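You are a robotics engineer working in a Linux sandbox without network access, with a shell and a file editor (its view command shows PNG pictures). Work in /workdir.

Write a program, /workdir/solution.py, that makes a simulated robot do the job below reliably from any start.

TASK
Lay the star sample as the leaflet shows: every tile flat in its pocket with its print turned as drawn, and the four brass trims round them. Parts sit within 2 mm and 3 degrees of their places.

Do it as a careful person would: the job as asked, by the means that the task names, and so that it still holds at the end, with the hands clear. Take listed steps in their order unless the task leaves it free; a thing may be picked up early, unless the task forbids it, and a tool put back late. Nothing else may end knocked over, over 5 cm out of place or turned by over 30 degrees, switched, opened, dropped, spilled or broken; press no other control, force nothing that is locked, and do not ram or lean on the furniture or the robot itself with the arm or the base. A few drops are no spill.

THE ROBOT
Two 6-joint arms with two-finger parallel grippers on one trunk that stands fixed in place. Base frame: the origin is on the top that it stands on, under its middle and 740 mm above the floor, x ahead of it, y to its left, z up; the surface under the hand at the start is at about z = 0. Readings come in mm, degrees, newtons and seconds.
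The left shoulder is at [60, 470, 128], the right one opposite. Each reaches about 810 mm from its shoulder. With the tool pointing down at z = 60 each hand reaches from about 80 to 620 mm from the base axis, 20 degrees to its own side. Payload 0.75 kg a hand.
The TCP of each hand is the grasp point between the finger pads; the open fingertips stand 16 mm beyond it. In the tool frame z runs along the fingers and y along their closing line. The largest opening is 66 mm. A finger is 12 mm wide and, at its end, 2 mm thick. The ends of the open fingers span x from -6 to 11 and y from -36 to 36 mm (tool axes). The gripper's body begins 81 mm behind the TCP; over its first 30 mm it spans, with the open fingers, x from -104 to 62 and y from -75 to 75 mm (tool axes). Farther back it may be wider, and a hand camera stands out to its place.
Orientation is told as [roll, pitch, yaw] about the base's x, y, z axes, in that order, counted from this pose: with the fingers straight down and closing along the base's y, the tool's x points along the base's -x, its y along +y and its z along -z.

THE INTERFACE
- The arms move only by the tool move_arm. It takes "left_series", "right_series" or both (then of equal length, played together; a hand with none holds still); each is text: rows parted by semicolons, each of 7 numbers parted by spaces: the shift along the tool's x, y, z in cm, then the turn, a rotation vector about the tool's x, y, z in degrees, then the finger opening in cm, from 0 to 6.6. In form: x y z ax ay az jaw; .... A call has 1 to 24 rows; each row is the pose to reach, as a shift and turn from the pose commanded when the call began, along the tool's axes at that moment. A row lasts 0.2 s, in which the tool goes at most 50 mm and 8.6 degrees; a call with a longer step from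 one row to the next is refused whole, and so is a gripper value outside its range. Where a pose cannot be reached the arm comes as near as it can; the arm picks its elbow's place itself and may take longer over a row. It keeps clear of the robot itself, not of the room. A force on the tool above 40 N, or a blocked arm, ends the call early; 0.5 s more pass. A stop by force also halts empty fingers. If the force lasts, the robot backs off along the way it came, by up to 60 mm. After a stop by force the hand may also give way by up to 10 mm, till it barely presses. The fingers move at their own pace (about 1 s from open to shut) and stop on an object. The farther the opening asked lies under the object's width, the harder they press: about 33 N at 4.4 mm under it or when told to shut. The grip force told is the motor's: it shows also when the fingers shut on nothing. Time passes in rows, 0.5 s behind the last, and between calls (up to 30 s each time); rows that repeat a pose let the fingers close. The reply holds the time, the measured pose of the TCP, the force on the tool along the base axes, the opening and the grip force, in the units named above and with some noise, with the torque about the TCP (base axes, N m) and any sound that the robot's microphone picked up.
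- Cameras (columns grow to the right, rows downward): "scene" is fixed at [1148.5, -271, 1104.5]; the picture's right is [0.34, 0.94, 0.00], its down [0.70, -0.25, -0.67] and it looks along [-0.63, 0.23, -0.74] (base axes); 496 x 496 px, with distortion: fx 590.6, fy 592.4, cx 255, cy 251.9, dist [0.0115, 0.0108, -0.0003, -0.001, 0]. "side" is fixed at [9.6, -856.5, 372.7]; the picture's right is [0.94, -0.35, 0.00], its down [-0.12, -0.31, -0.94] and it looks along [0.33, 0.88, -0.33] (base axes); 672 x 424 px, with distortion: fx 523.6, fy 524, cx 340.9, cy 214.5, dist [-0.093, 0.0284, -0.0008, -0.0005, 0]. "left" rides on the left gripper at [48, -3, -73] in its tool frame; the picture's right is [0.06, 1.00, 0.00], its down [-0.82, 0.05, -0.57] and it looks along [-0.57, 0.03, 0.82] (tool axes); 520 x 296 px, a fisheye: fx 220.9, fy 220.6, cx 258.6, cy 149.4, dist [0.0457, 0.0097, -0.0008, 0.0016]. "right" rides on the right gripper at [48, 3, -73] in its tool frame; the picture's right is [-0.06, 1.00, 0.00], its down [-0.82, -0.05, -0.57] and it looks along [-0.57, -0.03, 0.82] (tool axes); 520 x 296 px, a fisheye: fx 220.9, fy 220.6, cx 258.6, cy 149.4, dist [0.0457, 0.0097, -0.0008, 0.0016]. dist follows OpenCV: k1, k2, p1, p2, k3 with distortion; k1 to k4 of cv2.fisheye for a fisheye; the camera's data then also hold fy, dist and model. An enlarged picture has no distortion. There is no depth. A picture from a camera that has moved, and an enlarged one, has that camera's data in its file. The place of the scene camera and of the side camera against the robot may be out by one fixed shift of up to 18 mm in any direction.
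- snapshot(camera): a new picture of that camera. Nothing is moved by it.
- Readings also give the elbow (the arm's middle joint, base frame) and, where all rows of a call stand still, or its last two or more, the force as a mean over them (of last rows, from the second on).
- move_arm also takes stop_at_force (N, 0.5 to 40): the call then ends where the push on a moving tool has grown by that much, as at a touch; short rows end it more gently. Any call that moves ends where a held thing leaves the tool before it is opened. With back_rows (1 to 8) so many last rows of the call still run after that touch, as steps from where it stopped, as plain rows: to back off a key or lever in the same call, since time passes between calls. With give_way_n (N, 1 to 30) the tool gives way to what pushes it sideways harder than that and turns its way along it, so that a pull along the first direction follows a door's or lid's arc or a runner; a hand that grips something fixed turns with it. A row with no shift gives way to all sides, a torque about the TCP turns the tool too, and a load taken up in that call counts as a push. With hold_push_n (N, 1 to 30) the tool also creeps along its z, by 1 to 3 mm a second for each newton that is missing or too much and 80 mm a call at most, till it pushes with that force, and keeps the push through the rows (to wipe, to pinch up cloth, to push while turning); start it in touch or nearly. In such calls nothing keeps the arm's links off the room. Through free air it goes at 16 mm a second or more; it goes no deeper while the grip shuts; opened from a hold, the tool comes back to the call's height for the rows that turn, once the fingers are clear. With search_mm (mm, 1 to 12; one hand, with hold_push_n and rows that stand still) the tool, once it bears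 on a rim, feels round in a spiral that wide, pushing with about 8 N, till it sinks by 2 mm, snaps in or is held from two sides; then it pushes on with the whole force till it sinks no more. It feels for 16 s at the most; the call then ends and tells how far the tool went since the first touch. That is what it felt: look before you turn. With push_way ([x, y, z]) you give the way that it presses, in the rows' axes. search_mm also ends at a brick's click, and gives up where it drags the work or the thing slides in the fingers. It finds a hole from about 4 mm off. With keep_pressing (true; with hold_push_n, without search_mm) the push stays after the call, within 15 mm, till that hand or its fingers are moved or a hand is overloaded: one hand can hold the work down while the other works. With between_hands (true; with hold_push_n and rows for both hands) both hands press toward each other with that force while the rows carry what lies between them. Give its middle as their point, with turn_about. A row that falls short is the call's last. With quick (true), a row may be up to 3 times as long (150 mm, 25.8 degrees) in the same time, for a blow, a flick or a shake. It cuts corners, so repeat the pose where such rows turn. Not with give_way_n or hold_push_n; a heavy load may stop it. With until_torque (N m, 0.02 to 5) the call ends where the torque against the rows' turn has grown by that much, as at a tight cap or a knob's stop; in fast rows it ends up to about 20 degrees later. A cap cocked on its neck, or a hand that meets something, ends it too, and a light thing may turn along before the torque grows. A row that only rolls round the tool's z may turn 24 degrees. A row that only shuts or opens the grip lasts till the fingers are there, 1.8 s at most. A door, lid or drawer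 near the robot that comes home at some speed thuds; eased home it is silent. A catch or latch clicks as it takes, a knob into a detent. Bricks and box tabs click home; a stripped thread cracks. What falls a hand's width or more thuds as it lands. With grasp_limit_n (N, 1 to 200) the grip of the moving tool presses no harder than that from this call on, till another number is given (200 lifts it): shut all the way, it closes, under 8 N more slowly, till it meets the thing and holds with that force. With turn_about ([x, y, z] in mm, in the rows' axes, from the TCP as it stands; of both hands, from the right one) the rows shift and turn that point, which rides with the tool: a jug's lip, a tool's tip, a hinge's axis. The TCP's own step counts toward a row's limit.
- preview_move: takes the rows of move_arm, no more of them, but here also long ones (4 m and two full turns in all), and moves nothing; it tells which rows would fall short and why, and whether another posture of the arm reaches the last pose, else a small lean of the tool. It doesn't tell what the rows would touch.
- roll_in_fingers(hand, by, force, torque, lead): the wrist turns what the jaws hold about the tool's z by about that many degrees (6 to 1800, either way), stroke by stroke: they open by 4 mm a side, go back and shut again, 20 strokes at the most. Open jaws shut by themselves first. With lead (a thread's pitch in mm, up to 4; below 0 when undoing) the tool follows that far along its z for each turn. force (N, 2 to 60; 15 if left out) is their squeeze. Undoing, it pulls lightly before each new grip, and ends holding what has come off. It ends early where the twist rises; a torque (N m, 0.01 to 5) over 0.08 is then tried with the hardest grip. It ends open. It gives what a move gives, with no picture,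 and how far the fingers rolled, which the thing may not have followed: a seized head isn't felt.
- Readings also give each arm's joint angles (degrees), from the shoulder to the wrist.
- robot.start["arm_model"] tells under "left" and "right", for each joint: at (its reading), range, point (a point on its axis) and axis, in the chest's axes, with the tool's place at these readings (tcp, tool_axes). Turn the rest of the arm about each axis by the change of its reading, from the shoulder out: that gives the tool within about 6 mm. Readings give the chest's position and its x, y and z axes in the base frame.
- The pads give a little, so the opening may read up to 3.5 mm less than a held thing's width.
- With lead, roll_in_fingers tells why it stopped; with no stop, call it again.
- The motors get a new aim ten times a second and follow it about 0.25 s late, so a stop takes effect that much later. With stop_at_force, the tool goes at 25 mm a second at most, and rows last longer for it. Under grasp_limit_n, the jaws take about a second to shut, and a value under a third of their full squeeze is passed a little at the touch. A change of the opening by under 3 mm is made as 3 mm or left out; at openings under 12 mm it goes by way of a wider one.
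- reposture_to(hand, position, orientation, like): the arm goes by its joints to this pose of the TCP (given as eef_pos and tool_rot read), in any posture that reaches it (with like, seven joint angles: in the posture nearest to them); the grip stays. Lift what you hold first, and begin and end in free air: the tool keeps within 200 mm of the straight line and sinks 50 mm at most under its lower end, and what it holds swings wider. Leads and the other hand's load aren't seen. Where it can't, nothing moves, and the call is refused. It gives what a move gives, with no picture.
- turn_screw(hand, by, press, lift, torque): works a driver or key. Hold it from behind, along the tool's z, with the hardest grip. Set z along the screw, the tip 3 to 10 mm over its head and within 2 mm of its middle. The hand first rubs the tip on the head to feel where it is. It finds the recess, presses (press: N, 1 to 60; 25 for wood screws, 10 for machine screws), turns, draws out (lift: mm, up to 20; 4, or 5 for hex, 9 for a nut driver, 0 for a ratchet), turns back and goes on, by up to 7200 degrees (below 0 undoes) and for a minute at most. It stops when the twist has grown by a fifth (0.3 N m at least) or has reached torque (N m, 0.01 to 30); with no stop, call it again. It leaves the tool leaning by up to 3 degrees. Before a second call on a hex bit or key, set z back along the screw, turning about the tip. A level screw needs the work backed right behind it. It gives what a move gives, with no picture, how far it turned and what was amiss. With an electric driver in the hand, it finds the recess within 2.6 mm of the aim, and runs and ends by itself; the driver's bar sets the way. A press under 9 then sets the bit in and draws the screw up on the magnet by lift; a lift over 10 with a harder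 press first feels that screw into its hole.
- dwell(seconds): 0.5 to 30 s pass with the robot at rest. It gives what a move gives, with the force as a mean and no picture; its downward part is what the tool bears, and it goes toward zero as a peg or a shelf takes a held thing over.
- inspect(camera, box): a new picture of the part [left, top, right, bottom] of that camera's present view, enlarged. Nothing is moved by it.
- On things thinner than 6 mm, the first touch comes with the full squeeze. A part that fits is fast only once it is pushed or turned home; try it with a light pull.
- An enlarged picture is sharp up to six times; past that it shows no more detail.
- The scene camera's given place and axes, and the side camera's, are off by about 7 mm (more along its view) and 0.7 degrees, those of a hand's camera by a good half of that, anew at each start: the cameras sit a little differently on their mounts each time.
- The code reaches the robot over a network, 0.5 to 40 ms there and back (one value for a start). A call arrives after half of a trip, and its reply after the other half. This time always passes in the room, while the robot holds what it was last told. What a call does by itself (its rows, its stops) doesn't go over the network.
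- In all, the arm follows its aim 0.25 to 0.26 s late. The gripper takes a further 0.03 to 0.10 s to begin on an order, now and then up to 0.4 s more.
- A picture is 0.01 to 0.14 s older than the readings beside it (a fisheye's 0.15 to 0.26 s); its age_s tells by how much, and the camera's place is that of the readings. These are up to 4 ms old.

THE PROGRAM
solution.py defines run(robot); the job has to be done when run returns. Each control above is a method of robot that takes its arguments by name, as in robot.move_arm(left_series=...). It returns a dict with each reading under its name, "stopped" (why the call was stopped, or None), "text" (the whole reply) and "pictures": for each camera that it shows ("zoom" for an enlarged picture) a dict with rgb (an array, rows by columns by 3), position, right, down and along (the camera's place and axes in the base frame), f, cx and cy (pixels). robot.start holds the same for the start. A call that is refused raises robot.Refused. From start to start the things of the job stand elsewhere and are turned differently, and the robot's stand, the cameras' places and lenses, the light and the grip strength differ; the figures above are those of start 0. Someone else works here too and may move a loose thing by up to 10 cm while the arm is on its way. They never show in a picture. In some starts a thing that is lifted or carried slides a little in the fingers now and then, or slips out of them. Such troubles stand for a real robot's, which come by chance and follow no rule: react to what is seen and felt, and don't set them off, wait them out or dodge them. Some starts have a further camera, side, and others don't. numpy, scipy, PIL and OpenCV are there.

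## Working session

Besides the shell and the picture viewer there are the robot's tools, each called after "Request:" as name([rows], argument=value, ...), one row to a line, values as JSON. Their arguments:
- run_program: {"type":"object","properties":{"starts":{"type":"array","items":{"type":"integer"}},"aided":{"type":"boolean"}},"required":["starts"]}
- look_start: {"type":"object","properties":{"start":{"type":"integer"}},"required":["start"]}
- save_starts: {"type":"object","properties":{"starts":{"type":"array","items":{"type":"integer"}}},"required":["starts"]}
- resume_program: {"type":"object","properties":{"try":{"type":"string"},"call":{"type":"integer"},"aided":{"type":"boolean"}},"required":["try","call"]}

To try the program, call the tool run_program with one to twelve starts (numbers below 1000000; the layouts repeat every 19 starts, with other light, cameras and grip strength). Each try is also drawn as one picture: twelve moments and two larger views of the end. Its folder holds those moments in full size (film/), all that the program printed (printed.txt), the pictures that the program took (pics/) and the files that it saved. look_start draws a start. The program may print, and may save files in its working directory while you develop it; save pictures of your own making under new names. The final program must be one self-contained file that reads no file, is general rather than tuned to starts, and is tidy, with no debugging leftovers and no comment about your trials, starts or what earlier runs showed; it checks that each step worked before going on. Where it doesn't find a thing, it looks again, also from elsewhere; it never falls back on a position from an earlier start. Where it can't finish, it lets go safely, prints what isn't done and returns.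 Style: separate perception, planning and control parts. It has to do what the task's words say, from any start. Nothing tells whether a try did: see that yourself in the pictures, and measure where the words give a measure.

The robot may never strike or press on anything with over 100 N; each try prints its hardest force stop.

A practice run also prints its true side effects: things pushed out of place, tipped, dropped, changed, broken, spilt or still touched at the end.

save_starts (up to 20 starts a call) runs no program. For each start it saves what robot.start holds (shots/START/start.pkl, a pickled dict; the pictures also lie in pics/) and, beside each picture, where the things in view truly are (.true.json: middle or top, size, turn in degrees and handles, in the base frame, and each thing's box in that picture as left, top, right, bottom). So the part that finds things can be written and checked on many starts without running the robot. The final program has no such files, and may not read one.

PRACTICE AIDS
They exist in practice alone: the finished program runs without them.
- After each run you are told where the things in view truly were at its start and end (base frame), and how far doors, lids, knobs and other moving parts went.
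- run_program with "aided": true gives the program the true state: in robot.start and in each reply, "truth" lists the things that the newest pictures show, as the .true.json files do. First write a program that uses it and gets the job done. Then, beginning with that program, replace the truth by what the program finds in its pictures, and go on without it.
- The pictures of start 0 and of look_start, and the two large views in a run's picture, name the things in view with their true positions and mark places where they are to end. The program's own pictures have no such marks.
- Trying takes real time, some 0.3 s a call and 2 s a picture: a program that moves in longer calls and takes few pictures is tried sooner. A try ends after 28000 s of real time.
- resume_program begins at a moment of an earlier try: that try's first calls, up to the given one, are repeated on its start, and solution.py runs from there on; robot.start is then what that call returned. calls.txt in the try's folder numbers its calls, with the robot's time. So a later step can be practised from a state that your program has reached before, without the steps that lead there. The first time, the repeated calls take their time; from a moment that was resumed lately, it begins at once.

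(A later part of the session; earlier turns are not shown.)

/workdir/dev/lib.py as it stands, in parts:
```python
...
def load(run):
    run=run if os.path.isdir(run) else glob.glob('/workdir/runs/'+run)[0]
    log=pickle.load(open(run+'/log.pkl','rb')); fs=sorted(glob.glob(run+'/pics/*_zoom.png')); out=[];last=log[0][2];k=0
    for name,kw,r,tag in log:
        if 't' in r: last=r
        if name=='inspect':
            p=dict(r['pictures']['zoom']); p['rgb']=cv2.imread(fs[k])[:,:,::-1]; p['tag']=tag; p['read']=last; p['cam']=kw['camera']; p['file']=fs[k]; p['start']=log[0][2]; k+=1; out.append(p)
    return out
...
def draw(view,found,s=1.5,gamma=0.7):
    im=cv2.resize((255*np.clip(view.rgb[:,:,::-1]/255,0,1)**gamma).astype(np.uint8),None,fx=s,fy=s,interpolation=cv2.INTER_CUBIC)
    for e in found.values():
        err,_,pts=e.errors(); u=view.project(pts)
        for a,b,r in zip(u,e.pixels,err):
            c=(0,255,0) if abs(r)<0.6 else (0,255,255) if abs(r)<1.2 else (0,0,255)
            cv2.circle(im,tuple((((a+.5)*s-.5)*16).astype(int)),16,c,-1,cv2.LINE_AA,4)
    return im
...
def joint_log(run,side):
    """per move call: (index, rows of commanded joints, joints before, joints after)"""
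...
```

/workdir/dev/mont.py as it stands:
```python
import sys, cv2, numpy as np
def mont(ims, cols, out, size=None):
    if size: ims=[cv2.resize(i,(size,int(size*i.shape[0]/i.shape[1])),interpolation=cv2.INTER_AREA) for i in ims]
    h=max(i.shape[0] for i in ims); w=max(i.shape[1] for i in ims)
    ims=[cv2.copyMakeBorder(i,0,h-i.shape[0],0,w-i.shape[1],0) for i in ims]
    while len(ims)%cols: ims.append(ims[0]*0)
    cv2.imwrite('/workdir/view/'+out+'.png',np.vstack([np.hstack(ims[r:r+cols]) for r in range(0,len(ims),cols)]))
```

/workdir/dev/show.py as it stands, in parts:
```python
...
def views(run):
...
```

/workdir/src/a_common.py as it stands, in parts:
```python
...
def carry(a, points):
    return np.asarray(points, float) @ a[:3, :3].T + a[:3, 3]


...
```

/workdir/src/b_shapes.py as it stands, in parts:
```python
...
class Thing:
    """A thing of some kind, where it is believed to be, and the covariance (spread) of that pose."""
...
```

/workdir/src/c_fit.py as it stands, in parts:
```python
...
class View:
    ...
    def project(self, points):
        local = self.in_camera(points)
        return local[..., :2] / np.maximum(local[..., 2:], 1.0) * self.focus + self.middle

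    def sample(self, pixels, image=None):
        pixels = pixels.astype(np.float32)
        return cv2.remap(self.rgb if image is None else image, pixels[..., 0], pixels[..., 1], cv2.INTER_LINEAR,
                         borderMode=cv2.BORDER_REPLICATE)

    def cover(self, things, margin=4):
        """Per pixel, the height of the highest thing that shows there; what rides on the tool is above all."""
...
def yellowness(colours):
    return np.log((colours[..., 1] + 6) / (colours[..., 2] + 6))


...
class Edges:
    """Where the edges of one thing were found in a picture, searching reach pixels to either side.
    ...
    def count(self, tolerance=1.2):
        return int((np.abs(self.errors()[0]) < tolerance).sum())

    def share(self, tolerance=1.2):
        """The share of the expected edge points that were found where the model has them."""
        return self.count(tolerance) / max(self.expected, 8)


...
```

View /workdir/view/a.png

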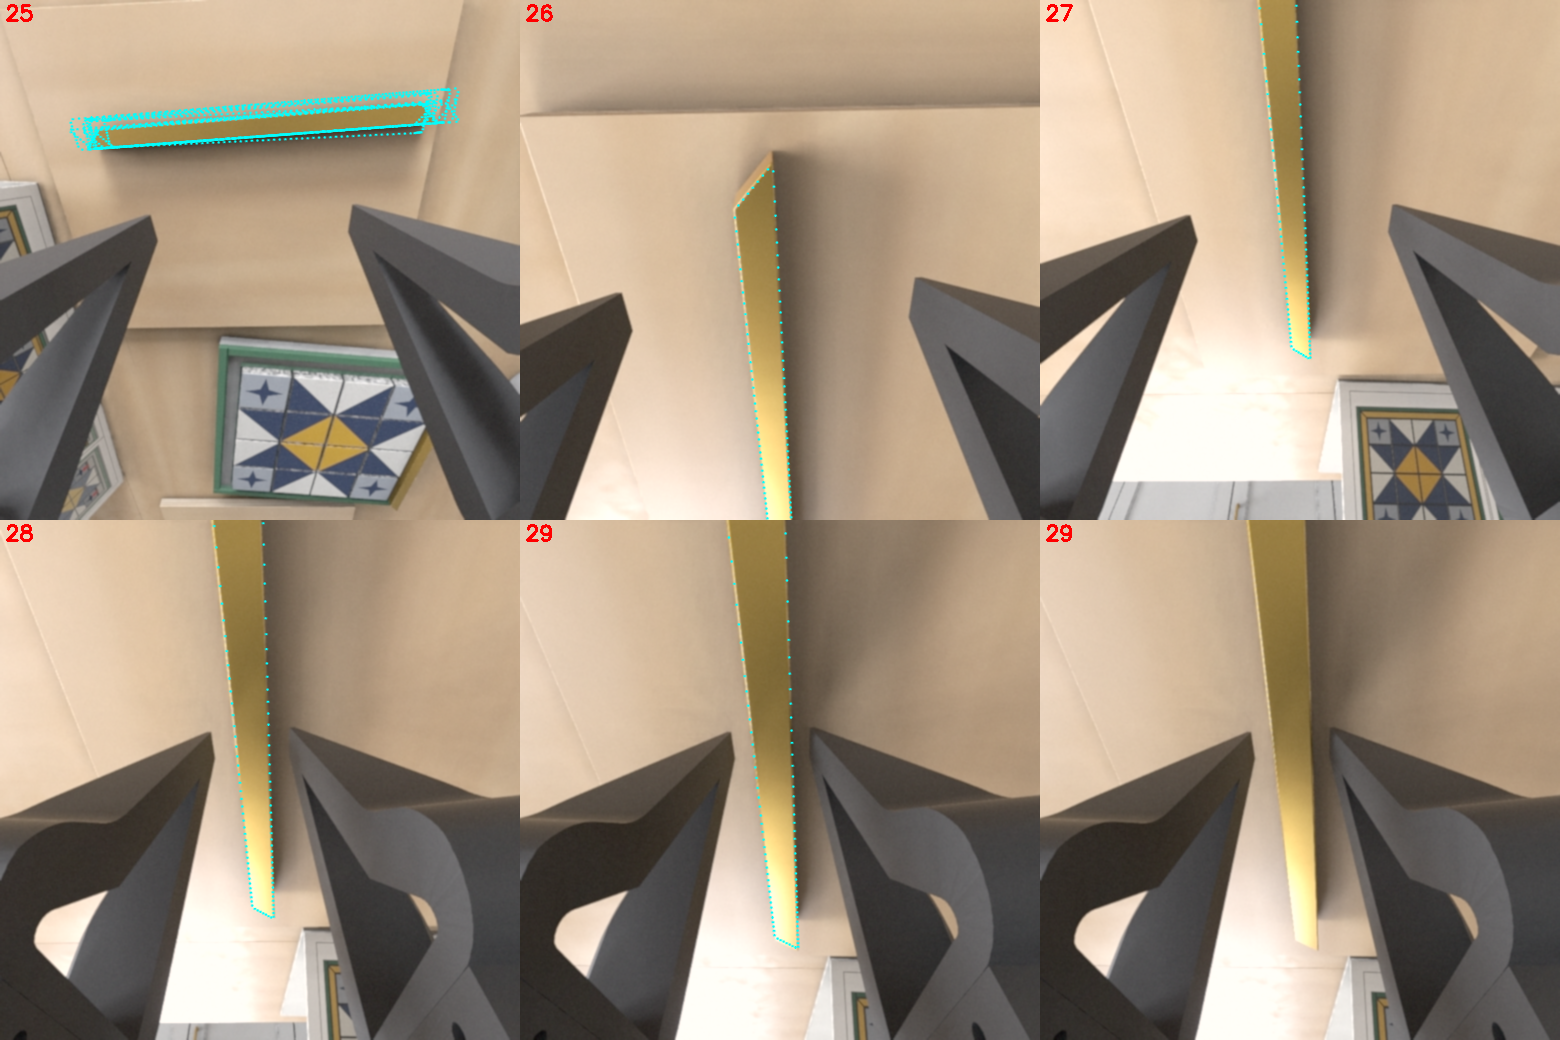

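```bash
cd /workdir/dev; cat > v1.py <<'E'
from show import *
get,N=views('020*')
ims=[]
for n in (29,28,23,11):
    v,f=get(n); x=[x for x in f if x['things'][0][0]=='trim'][-1]; v.tool=x['tool']; t=Thing('trim',x['things'][0][1])
    e=Edges(v,t,v.cover([t]),2.5)
    print(n,e.expected,len(e.index),e.share(),e.share(1.6))
    P=carry(t.pose,[(s,0,18) for s in np.linspace(-110,110,12)]); px=v.project(P)
    print(yellowness(v.sample(px[None])[0])); print(v.sample(px[None])[0].round().astype(int).T)
    P=carry(t.pose,[(s,-10,18) for s in np.linspace(-110,110,12)]); px=v.project(P);print(yellowness(v.sample(px[None])[0]))
    ims.append(draw(v,{t:e},1.5,1.0))
mont(ims,2,'a')
E
python3 v1.py
```

```text
29 90 59 0.5 0.5444444444444444
[0.23 0.83 0.78 0.84 0.78 0.76 0.74 0.7  0.63 0.47 0.39 0.38]
[[173 129 129 120 100 106 156 227 264 264 265 265]
 [144  98  98  92  76  81 120 181 220 253 254 255]
 [113  39  42  36  32  35  54  87 114 155 170 172]]
[0.24 0.25 0.23 0.22 0.23 0.21 0.18 0.15 0.11 0.08 0.09 0.09]
28 91 69 0.7142857142857143 0.7582417582417582
[0.23 0.79 0.81 0.79 0.8  0.77 0.75 0.71 0.67 0.61 0.47 0.39]
[[181 135 134 129 104 117 154 211 262 265 265 264]
 [150 102 102  99  79  91 118 168 209 242 254 253]
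 [118  43  42  41  33  39  53  79 104 128 157 169]]
[0.25 0.24 0.23 0.22 0.23 0.21 0.2  0.18 0.14 0.11 0.09 0.1 ]
23 76 72 0.7763157894736842 0.7763157894736842
[-0.08  0.82  0.79  0.81  0.82  0.86  0.84  0.82  0.8   0.76  0.69  0.61]
[[136 136 133 126  88  64  93 105 122 139 155 160]
 [142 104 101  95  66  48  72  81  94 109 122 126]
 [153  43  43  39  26  17  28  32  39  48  58  66]]
[-0.06 -0.07 -0.07 -0.23  0.01  0.    0.14  0.01 -0.08 -0.08  0.18  0.22]
11 76 74 0.8157894736842105 0.8289473684210527
[0.25 0.82 0.84 0.83 0.85 0.94 0.89 0.86 0.85 0.83 0.8  0.72]
[[171 119 119 115  82  58  77  94  98 102  97  96]
 [142  89  90  88  63  43  55  69  71  73  70  69]
 [110  36  35  35  23  13  19  26  27  29  28  30]]
[0.25 0.72 0.26 0.24 0.26 0.28 0.01 0.28 0.27 0.26 0.25 0.27]
```

View /workdir/view/a.png

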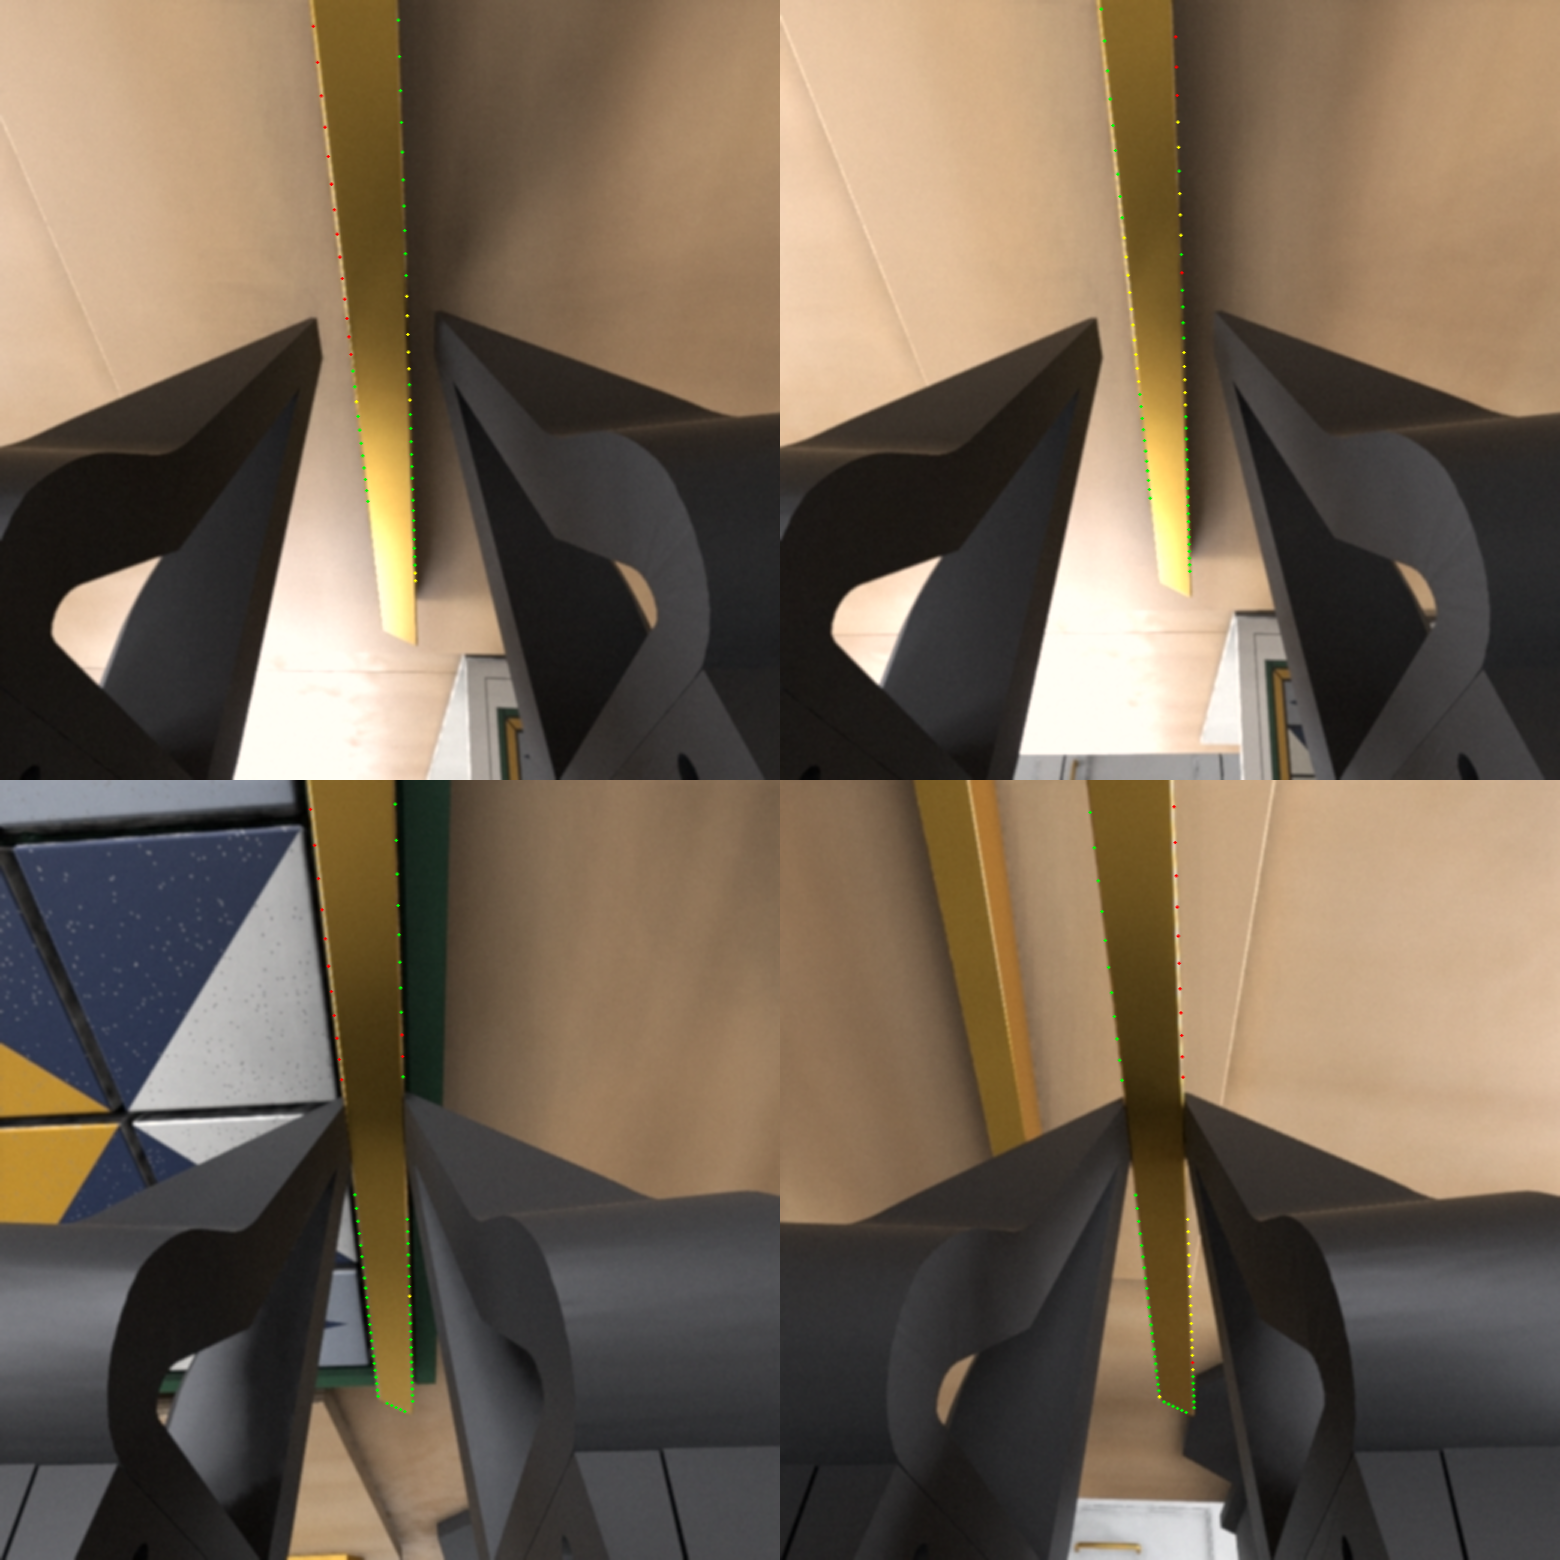

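```bash
cd /workdir/runs; tail -12 019_start3/printed.txt | cut -c1-220; ls 019_start3 019_start3/film; tail -5 019_start3/calls.txt | cut -c1-300; cd ../dev; python3 - <<'E'
from lib import *
log=pickle.load(open('/workdir/runs/019_start3/log.pkl','rb'))
print(len(log))
for i,(n,k,r,t) in list(enumerate(log))[-8:]:
    if n!='inspect':
        side='left' if 'left_series' in k else 'right'
        print(i,n,side,k.get(side+'_series','').count(';')+1,r['t'],r[side+'_eef_pos'],r[side+'_grip_width'],r['stopped'])
tr=json.load(open('/workdir/shots/3/pics/000_scene.true.json'))
print(tr.keys()); 
for t in tr['things']: print({k:v for k,v in t.items() if k!='box'})
E
```

```text
[78 p30 t131]       miss [0.1  0.2  0.69 0.9  0.08 0.02] held 0.99 [-0.04 -0.02  0.05 -0.08] 0.2px depth 6.6 grid 0.98 [-0.05 -0.25 -0.2   0.1 ]
[81 p31 t134]    seated 0.94 [ 0.18  0.14 -0.15 -1.47  0.19  0.17] grid 1.00 [-0.27  0.41  0.14 -0.09]
[81 p31 t134] left the centre tile of step 2 at (26, -27) mm from the grid's middle from [378.61 291.36  15.13] yaw 0 lean 10 gap 7.0 slot yaw 96
[85 p32 t143]    above part 0.93 [ 0.68  0.51 -3.87 -0.36] z 11.3 tilt 0.6
[87 p33 t145]       miss [-3.71  3.44 -6.83  0.31  0.37  0.24] part 0.95 [-0.56 -0.06 -0.24 -0.14] z 11.0 tilt 0.2
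[89 p34 t146]       miss [ 0.09  0.1  -0.33 -0.04  0.32  0.29] part 1.00 [ 0.19 -0.05 -0.32  0.02] z 10.7 tilt 0.3
[91 p35 t148]       miss [-1.47  1.15 -5.03  0.06  0.53  0.17] part 0.94 [ 0.15 -0.15  0.18  0.06] z 10.9 tilt 0.3
[93 p36 t150]       miss [-0.54  0.16  0.14  0.06  1.03 -0.16] part 0.94 [ 0.02  0.02 -0.11 -0.09] z 10.8 tilt 0.5
[94 p36 t151]    gripped 49.3
[96 p37 t153]    lifted held 0.97 [ 0.18  0.07 -0.09  0.09] 0.8px depth 5.8
[97 p37 t157] MISHAP stopped in row 12 (left hand): the held thing left the tool; the commanded pose is now the measured one
cpu 5 s, sim 157 s, calls 98, pictures 38
019_start3:
calls.txt
film
film.png
fits.pkl
log.pkl
pics
printed.txt
solution.py

019_start3/film:
00_0s.png
01_13s.png
02_24s.png
03_35s.png
04_51s.png
05_66s.png
06_85s.png
07_98s.png
08_112s.png
09_127s.png
10_143s.png
11_157s.png
93 149.7 s inspect
94 150.8 s move_arm
95 153.4 s move_arm
96 153.4 s inspect
97 156.8 s move_arm
98
90 move_arm left 4 147.9 [382.8, 288.0, 41.6] 65.9 None
92 move_arm left 6 149.7 [381.8, 289.1, 36.3] 65.9 None
94 move_arm left 1 150.8 [381.3, 289.3, 36.3] 49.3 None
95 move_arm left 10 153.4 [378.9, 289.8, 72.9] 49.3 None
97 move_arm left 24 156.8 [358.0, 174.6, 77.8] 40.0 stopped in row 12 (left hand): the held thing left the tool; the commanded pose is now the measured one
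dict_keys(['time_s', 'things'])
{'name': 'tile setting grid', 'centre': [316.0, 15.0, 10.0], 'size': [260.0, 260.0, 20.0], 'yaw': -84.0, 'tilt': 0, 'foot_top_z': [0.0, 20.0]}
{'name': 'point tile', 'centre': [232.0, 212.0, 18.0], 'size': [50.0, 50.0, 12.0], 'yaw': -180.0, 'tilt': 0, 'foot_top_z': [12.0, 24.0]}
{'name': 'point tile', 'centre': [304.0, 212.0, 18.0], 'size': [50.0, 50.0, 12.0], 'yaw': 1.0, 'tilt': 0, 'foot_top_z': [12.0, 24.0]}
{'name': 'point tile', 'centre': [376.0, 212.0, 18.0], 'size': [50.0, 50.0, 12.0], 'yaw': 177.0, 'tilt': 0, 'foot_top_z': [12.0, 24.0]}
{'name': 'corner tile', 'centre': [448.0, 212.0, 18.0], 'size': [50.0, 50.0, 12.0], 'yaw': 2.0, 'tilt': 0, 'foot_top_z': [12.0, 24.0]}
{'name': 'point tile', 'centre': [232.0, 290.0, 18.0], 'size': [50.0, 50.0, 12.0], 'yaw': -90.0, 'tilt': 0, 'foot_top_z': [12.0, 24.0]}
{'name': 'centre tile', 'centre': [304.0, 290.0, 18.0], 'size': [50.0, 50.0, 12.0], 'yaw': 93.0, 'tilt': 0, 'foot_top_z': [12.0, 24.0]}
{'name': 'centre tile', 'centre': [376.0, 290.0, 18.0], 'size': [50.0, 50.0, 12.0], 'yaw': -176.0, 'tilt': 0, 'foot_top_z': [12.0, 24.0]}
{'name': 'centre tile', 'centre': [448.0, 290.0, 18.0], 'size': [50.0, 50.0, 12.0], 'yaw': 88.0, 'tilt': 0, 'foot_top_z': [12.0, 24.0]}
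{'name': 'point tile', 'centre': [232.0, -192.0, 18.0], 'size': [50.0, 50.0, 12.0], 'yaw': 0.0, 'tilt': 0, 'foot_top_z': [12.0, 24.0]}
{'name': 'point tile', 'centre': [304.0, -192.0, 18.0], 'size': [50.0, 50.0, 12.0], 'yaw': 89.0, 'tilt': 0, 'foot_top_z': [12.0, 24.0]}
{'name': 'corner tile', 'centre': [376.0, -192.0, 18.0], 'size': [50.0, 50.0, 12.0], 'yaw': 178.0, 'tilt': 0, 'foot_top_z': [12.0, 24.0]}
{'name': 'corner tile', 'centre': [448.0, -192.0, 18.0], 'size': [50.0, 50.0, 12.0], 'yaw': 92.0, 'tilt': 0, 'foot_top_z': [12.0, 24.0]}
{'name': 'centre tile', 'centre': [232.0, -270.0, 18.0], 'size': [50.0, 50.0, 12.0], 'yaw': 177.0, 'tilt': 0, 'foot_top_z': [12.0, 24.0]}
{'name': 'point tile', 'centre': [304.0, -270.0, 18.0], 'size': [50.0, 50.0, 12.0], 'yaw': 180.0, 'tilt': 0, 'foot_top_z': [12.0, 24.0]}
{'name': 'corner tile', 'centre': [376.0, -270.0, 18.0], 'size': [50.0, 50.0, 12.0], 'yaw': 87.0, 'tilt': 0, 'foot_top_z': [12.0, 24.0]}
```

View /workdir/runs/019_start3/film.png

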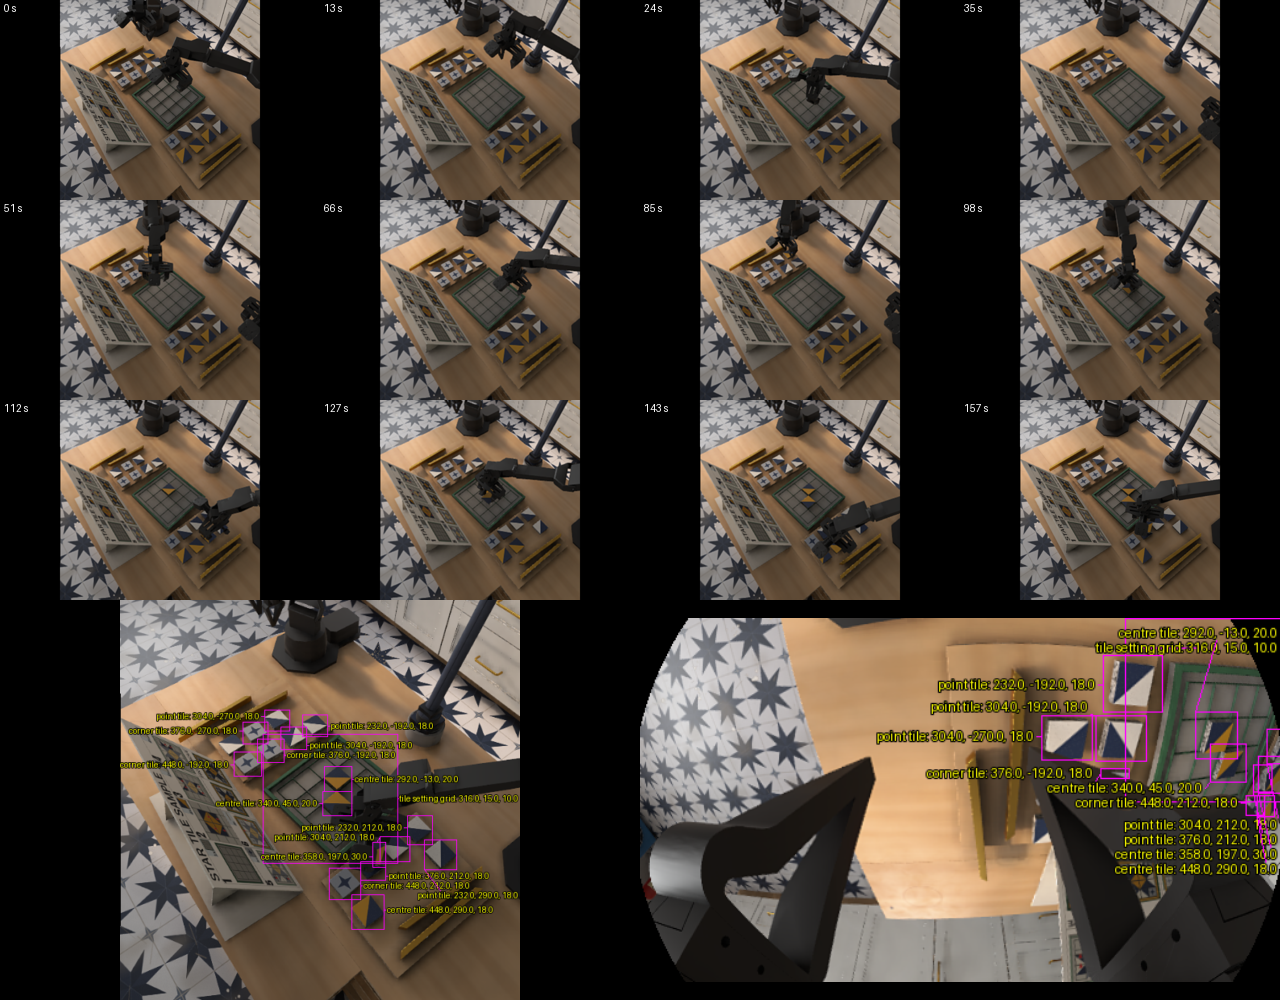

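```bash
cd /workdir/dev; cat > j3.py <<'E'
from lib import *
run=glob.glob('/workdir/runs/'+sys.argv[1])[0]
for side in ('left','right'):
    for i,rows,q0,q1,r in joint_log(run,side):
        print(i,side[0],'%.0f'%r[side+'_grip_width'],'step',q1-q0,'lead',rows[-2]-q1 if len(rows)>1 else '','end',rows[-1]-q1)
E
python3 j3.py '020*' | sed -n 5,36p | cut -c1-200; cat s1.py
```

```text
9 r 66 step [-0.02 -0.01  0.01  0.08 -0.05 -0.04] lead  end [-0.09 -1.01 -0.63 -0.02  0.04 -0.22]
11 r 66 step [ -16.69   14.92   -2.23    8.36  -18.6  -108.37] lead [-0.24 -0.11 -1.    0.12  0.03 -0.25] end [ 0.06 -0.81 -0.55  0.05 -0.1  -0.07]
13 r 66 step [  6.03 -17.07  19.52  -0.52  -3.79   6.16] lead [ 0.3  -1.35  0.15  0.03 -0.25  0.02] end [ 0.   -0.65 -0.3   0.1  -0.12 -0.16]
15 r 26 step [-0.42  4.2   2.65  0.7  -5.43 -0.73] lead [-0.19 -0.04 -0.31 -0.03 -0.11 -0.13] end [ 0.11 -0.74 -0.76 -0.1   0.02  0.05]
17 r 26 step [ 0.04  1.81  0.9   0.12 -2.8  -0.01] lead [-0.04  0.01 -0.09  0.01 -0.12 -0.3 ] end [-0.04 -0.69 -0.54 -0.04  0.01 -0.12]
19 r 26 step [-0.02  0.16  0.   -0.06 -0.03  0.01] lead [ 0.02 -0.01 -0.55 -0.07 -0.19 -0.12] end [ 0.02 -0.75 -0.55 -0.02 -0.07 -0.05]
21 r 26 step [ 0.01  0.    0.04 -0.05 -0.14  0.03] lead [-0.01  0.05 -0.59 -0.    0.02 -0.2 ] end [-0.01 -0.72 -0.59  0.02  0.09 -0.1 ]
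23 r 26 step [-0.01  0.07 -0.05  0.   -0.01 -0.01] lead [ 0.01  0.02 -0.5  -0.08 -0.   -0.07] end [ 0.01 -0.79 -0.5  -0.05  0.06 -0.02]
25 r 26 step [ 0.    0.25 -0.06 -0.12  0.08 -0.01] lead [-0.   -0.19 -0.49  0.07  0.21 -0.06] end [-0.   -1.   -0.49  0.09  0.08 -0.01]
27 r 11 step [ 0.08 -0.01  0.02 -0.3  -0.03  0.17] lead  end [-0.08 -0.99 -0.52  0.38  0.11 -0.18]
28 r 11 step [-0.13 -5.63 -3.54  0.    8.26 -0.16] lead [ 0.13 -0.92 -0.96  0.03  0.11 -0.07] end [ 0.13 -0.11 -0.51  0.03 -0.02  0.11]
30 r 11 step [ 45.11  32.47 -42.79   0.21  11.28 122.17] lead [-0.83 -2.62  2.35  0.09 -1.24 -3.93] end [ 0.3  -0.48 -1.04  0.11  0.1   0.69]
31 r 11 step [  6.97  20.73 -35.39   0.07  15.74  34.11] lead [ 0.23 -0.85 -0.69  0.11 -0.21  0.17] end [-0.07 -1.66 -0.24  0.04 -0.34 -0.01]
33 r 11 step [ 0.69  0.04  1.98 -0.39 -2.66  0.55] lead [ 0.25 -2.25 -0.08 -0.01 -0.2   0.36] end [-0.05 -1.45 -0.54  0.06 -0.07  0.18]
35 r 11 step [-0.02  0.06  2.06  0.02 -2.22  0.03] lead [ 0.02 -1.06 -0.12 -0.26 -0.39  0.4 ] end [ 0.02 -1.06 -0.57 -0.19 -0.26  0.22]
37 r 11 step [ 0.02  0.03 -0.04 -0.11 -0.41  0.22] lead [-0.02 -1.03 -0.51 -0.14 -0.14  0.09] end [-0.02 -1.03 -0.51 -0.07  0.02 -0.09]
40 r 11 step [-0.54  0.5   0.01  0.32 -0.18 -0.52] lead [-0.31 -0.62 -0.56  0.14  0.12 -0.29] end [-0.01 -1.42 -0.56  0.07  0.14 -0.11]
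42 r 11 step [-0.04 -0.05  0.09  0.1  -0.23 -0.08] lead [ 0.04 -2.2  -0.64 -0.09  0.2  -0.27] end [ 0.04 -1.4  -0.64 -0.09  0.23 -0.08]
44 r 11 step [-0.05  0.07 -0.21 -0.    0.45 -0.11] lead [ 0.04 -2.37 -0.35  0.14  0.07 -0.19] end [ 0.04 -1.53 -0.35  0.08 -0.08  0.  ]
46 r 11 step [ 0.01 -0.04 -0.21 -0.    0.46 -0.06] lead [-0.01 -2.36 -0.34  0.   -0.5  -0.04] end [-0.01 -1.47 -0.34  0.01 -0.46  0.01]
48 r 11 step [ 0.02 -0.06  0.    0.   -0.35  0.1 ] lead [-0.03 -2.28 -0.56  0.08  0.04 -0.15] end [-0.03 -1.35 -0.55  0.05  0.19 -0.12]
50 r 11 step [ 0.01 -0.06  0.15  0.1   0.41  0.02] lead [-0.01 -2.19 -0.7  -0.06  0.03 -0.11] end [-0.01 -1.26 -0.7  -0.07 -0.12 -0.06]
52 r 11 step [-0.    0.07 -0.12 -0.1  -0.44 -0.02] lead [ 0.   -1.19 -0.43  0.1   0.02 -0.12] end [ 0.   -1.19 -0.43  0.1   0.15 -0.04]
54 r 22 step [-0.   -0.02  0.06  0.   -0.04 -0.  ] lead  end [ 0.   -1.17 -0.49  0.1   0.19 -0.03]
55 r 22 step [-0.04 -1.03 -3.51  0.06  4.55 -0.01] lead [ 0.04 -2.1  -1.03 -0.05  0.16 -0.01] end [ 0.04 -1.17 -0.58 -0.05  0.02 -0.01]
56 r 22 step [ -8.88   2.97 -18.96  18.21  18.57  84.88] lead [-0.37 -0.45 -0.69  0.16 -0.17  0.12] end [-0.07 -1.38 -0.24  0.08 -0.31 -0.07]
57 r 66 step [ 0.02  0.06  0.97  0.   -0.9   0.  ] lead  end [-0.09 -1.44 -1.21  0.08  0.6  -0.07]
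59 r 66 step [ -27.59  -44.86   66.75  -25.    -18.82 -126.16] lead [ 1.22 -0.66 -0.96  1.12 -0.01  5.64] end [-0.53 -1.4  -0.03 -0.04 -0.04 -0.5 ]
60 r 66 step [-1.09 -0.26  0.36 -0.45  0.11 -3.1 ] lead [-0.33 -1.48  0.04 -0.16 -0.16 -0.49] end [-0.03 -0.55 -0.41 -0.08 -0.03 -0.3 ]
62 r 66 step [  3.14 -15.74  33.3    7.29 -25.06  90.93] lead [ 0.28 -0.92 -0.05  0.05 -0.1   0.3 ] end [-0.03  0.01 -0.5  -0.03  0.04  0.11]
64 r 66 step [-12.79  14.71 -15.68   0.63   3.05 -12.93] lead [-0.5  -0.24 -0.86 -0.01 -0.06 -0.44] end [-0.2  -1.17 -0.41 -0.09 -0.19 -0.25]
66 r 26 step [ 0.09  2.65  3.29 -0.61 -6.39  0.16] lead [ 0.25 -0.15 -0.14  0.05 -0.36  0.29] end [-0.05 -1.08 -0.59  0.12 -0.22  0.1 ]
from lib import *
log=pickle.load(open('/workdir/runs/019_start1/log.pkl','rb')); start=log[0][2]
rng=np.random.default_rng(0)
class Fake(Arm):
    def __init__(s):
        class R: pass
        r=R(); r.start=start; Arm.__init__(s,r,'left'); s.tsag=s.sag+rng.normal(size=6)*[0.03,0.12,0.1,0.03,0.05,0.03]; s.tsl=s.slack*np.exp(rng.normal(size=6)*0.12); s.low=1e9
    def drive(s,rows,**o):
        e=rng.normal(size=6)*s.SCATTER*1.05
        for q in rows:
            c=q+s.sag+e-s.tsag; s.joints=np.clip(s.joints,c-s.tsl,c+s.tsl)
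def trial(tol,capture,hover,tries=14,N=200,trim=False):
    tol=np.array(tol,float); capture=np.array(capture); out=[]
    for k in range(N):
        if k%10==0: a=Fake()
        while True:
            G=tool_pose((rng.uniform(220,420),rng.uniform(-60,330),40),rng.choice([0,90,-90,180])+rng.normal()*5,rng.choice([0,0,10,-10,18]))
            if strain(a,G)<3: break
        a.joints=a.joints_for(raised(G,35)); a.move(raised(G,hover+1),pace=12); low=9;lat=0
        for c in range(tries):
            a.drift=rng.normal(size=6)*[.2,.2,.25,.05,.05,.05]
            m=a.miss(G); low=min(low,-m[2])
            if -m[2]<hover/2: lat=max(lat,np.abs(m[:2]).max())
            if (np.abs(m)<=tol*(1+c/tries)).all(): break
            a.nudge(G,tol,0 if (np.abs(m[[0,1,5]])<capture).all() else hover)
        out.append((c+1,low,lat,*np.abs(m)))
    o=np.array(out); print('looks mean %.1f p95 %d max %d'%(o[:,0].mean(),np.percentile(o[:,0],95),o[:,0].max()),'lowest',np.percentile(o[:,1],[0,5,50]),'lateral when low',np.percentile(o[:,2],[50,95,100]),'final rms',np.sqrt((o[:,3:]**2).mean(0)))
if __name__=='__main__':
    trial((1.5,1.5,1.2,1.6,1.6,1.5),(4,4,4),9)
    trial((.55,.55,1.5,1.5,1.5,.6),(2.2,2.2,1.5),9)
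    trial((.55,.55,1.0,1.5,1.5,.6),(2.2,2.2,1.5),9)
    trial((.6,.5,2,1.5,.8,.25),(2,2,.8),16)
```

```bash
cd /workdir/dev; cat > j4.py <<'E'
from lib import *
for run in sorted(glob.glob('/workdir/runs/019*1')+glob.glob('/workdir/runs/019*10')+glob.glob('/workdir/runs/019*13')+glob.glob('/workdir/runs/02*')):
  log=pickle.load(open(run+'/log.pkl','rb'))
  for side in ('left','right'):
    L=[x for x in joint_log(run,side) if len(x[1])>2 and np.abs(x[1][-2]-x[1][-3]).max()<0.02]
    if len(L)<15: continue
    s=''
    for j in (0,1,2):
      for w in (1,-1):
        D=np.array([(rows[-2][j]-q1[j],np.linalg.norm(np.array(r[side+'_eef_pos'][:2])-(60,470 if side=='left' else -470))/100-4.5,abs(q1[j]-q0[j])) for i,rows,q0,q1,r in L if 0.12<w*(q1[j]-q0[j])<8 and w*(rows[-2][j]-rows[-1][j])>0])
        if len(D)<6: s+=' | -'; continue
        A=np.c_[np.ones(len(D)),D[:,1]]; c=np.linalg.lstsq(A,D[:,0],rcond=None)[0]
        s+=' | J%d%s n%d %.2f %+.2f/dm sd %.2f'%(j+1,'+' if w>0 else '-',len(D),*c,np.std(D[:,0]-A@c))
    print(os.path.basename(run)[:11],side[0],s)
E
python3 j4.py
```

```text
019_start1 l  | J1+ n11 0.34 -0.02/dm sd 0.10 | J1- n12 -0.26 -0.05/dm sd 0.08 | J2+ n29 -0.43 -0.21/dm sd 0.12 | J2- n26 -1.67 -0.38/dm sd 0.14 | J3+ n19 -0.21 -0.03/dm sd 0.19 | J3- n33 -1.07 +0.03/dm sd 0.25
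019_start1 r  | J1+ n12 0.32 +0.04/dm sd 0.08 | J1- n9 -0.28 -0.05/dm sd 0.05 | J2+ n33 -0.47 -0.10/dm sd 0.13 | J2- n26 -1.81 -0.37/dm sd 0.17 | J3+ n22 -0.17 -0.05/dm sd 0.20 | J3- n35 -0.87 +0.02/dm sd 0.21
019_start10 l  | J1+ n15 0.36 +0.07/dm sd 0.10 | J1- n12 -0.31 -0.02/dm sd 0.06 | J2+ n28 -0.47 -0.22/dm sd 0.11 | J2- n27 -1.76 -0.38/dm sd 0.11 | J3+ n22 -0.10 -0.08/dm sd 0.12 | J3- n34 -0.89 +0.05/dm sd 0.15
019_start10 r  | J1+ n13 0.36 +0.05/dm sd 0.07 | J1- n12 -0.30 +0.05/dm sd 0.07 | J2+ n35 -0.42 -0.20/dm sd 0.12 | J2- n31 -1.65 -0.38/dm sd 0.12 | J3+ n23 -0.24 -0.07/dm sd 0.17 | J3- n31 -1.18 -0.02/dm sd 0.19
019_start13 l  | J1+ n8 0.25 -0.04/dm sd 0.10 | J1- n9 -0.28 -0.01/dm sd 0.12 | J2+ n34 -0.39 -0.15/dm sd 0.11 | J2- n27 -1.71 -0.46/dm sd 0.12 | J3+ n21 -0.15 -0.06/dm sd 0.16 | J3- n32 -1.14 -0.03/dm sd 0.14
019_start13 r  | J1+ n11 0.35 -0.02/dm sd 0.06 | J1- n8 -0.31 +0.01/dm sd 0.06 | J2+ n30 -0.46 -0.19/dm sd 0.12 | J2- n28 -1.78 -0.35/dm sd 0.22 | J3+ n22 -0.17 -0.00/dm sd 0.21 | J3- n34 -0.87 +0.02/dm sd 0.19
020_start13 r  | - | - | J2+ n8 -0.38 -0.17/dm sd 0.10 | - | J3+ n6 -0.11 +0.02/dm sd 0.10 | -
```

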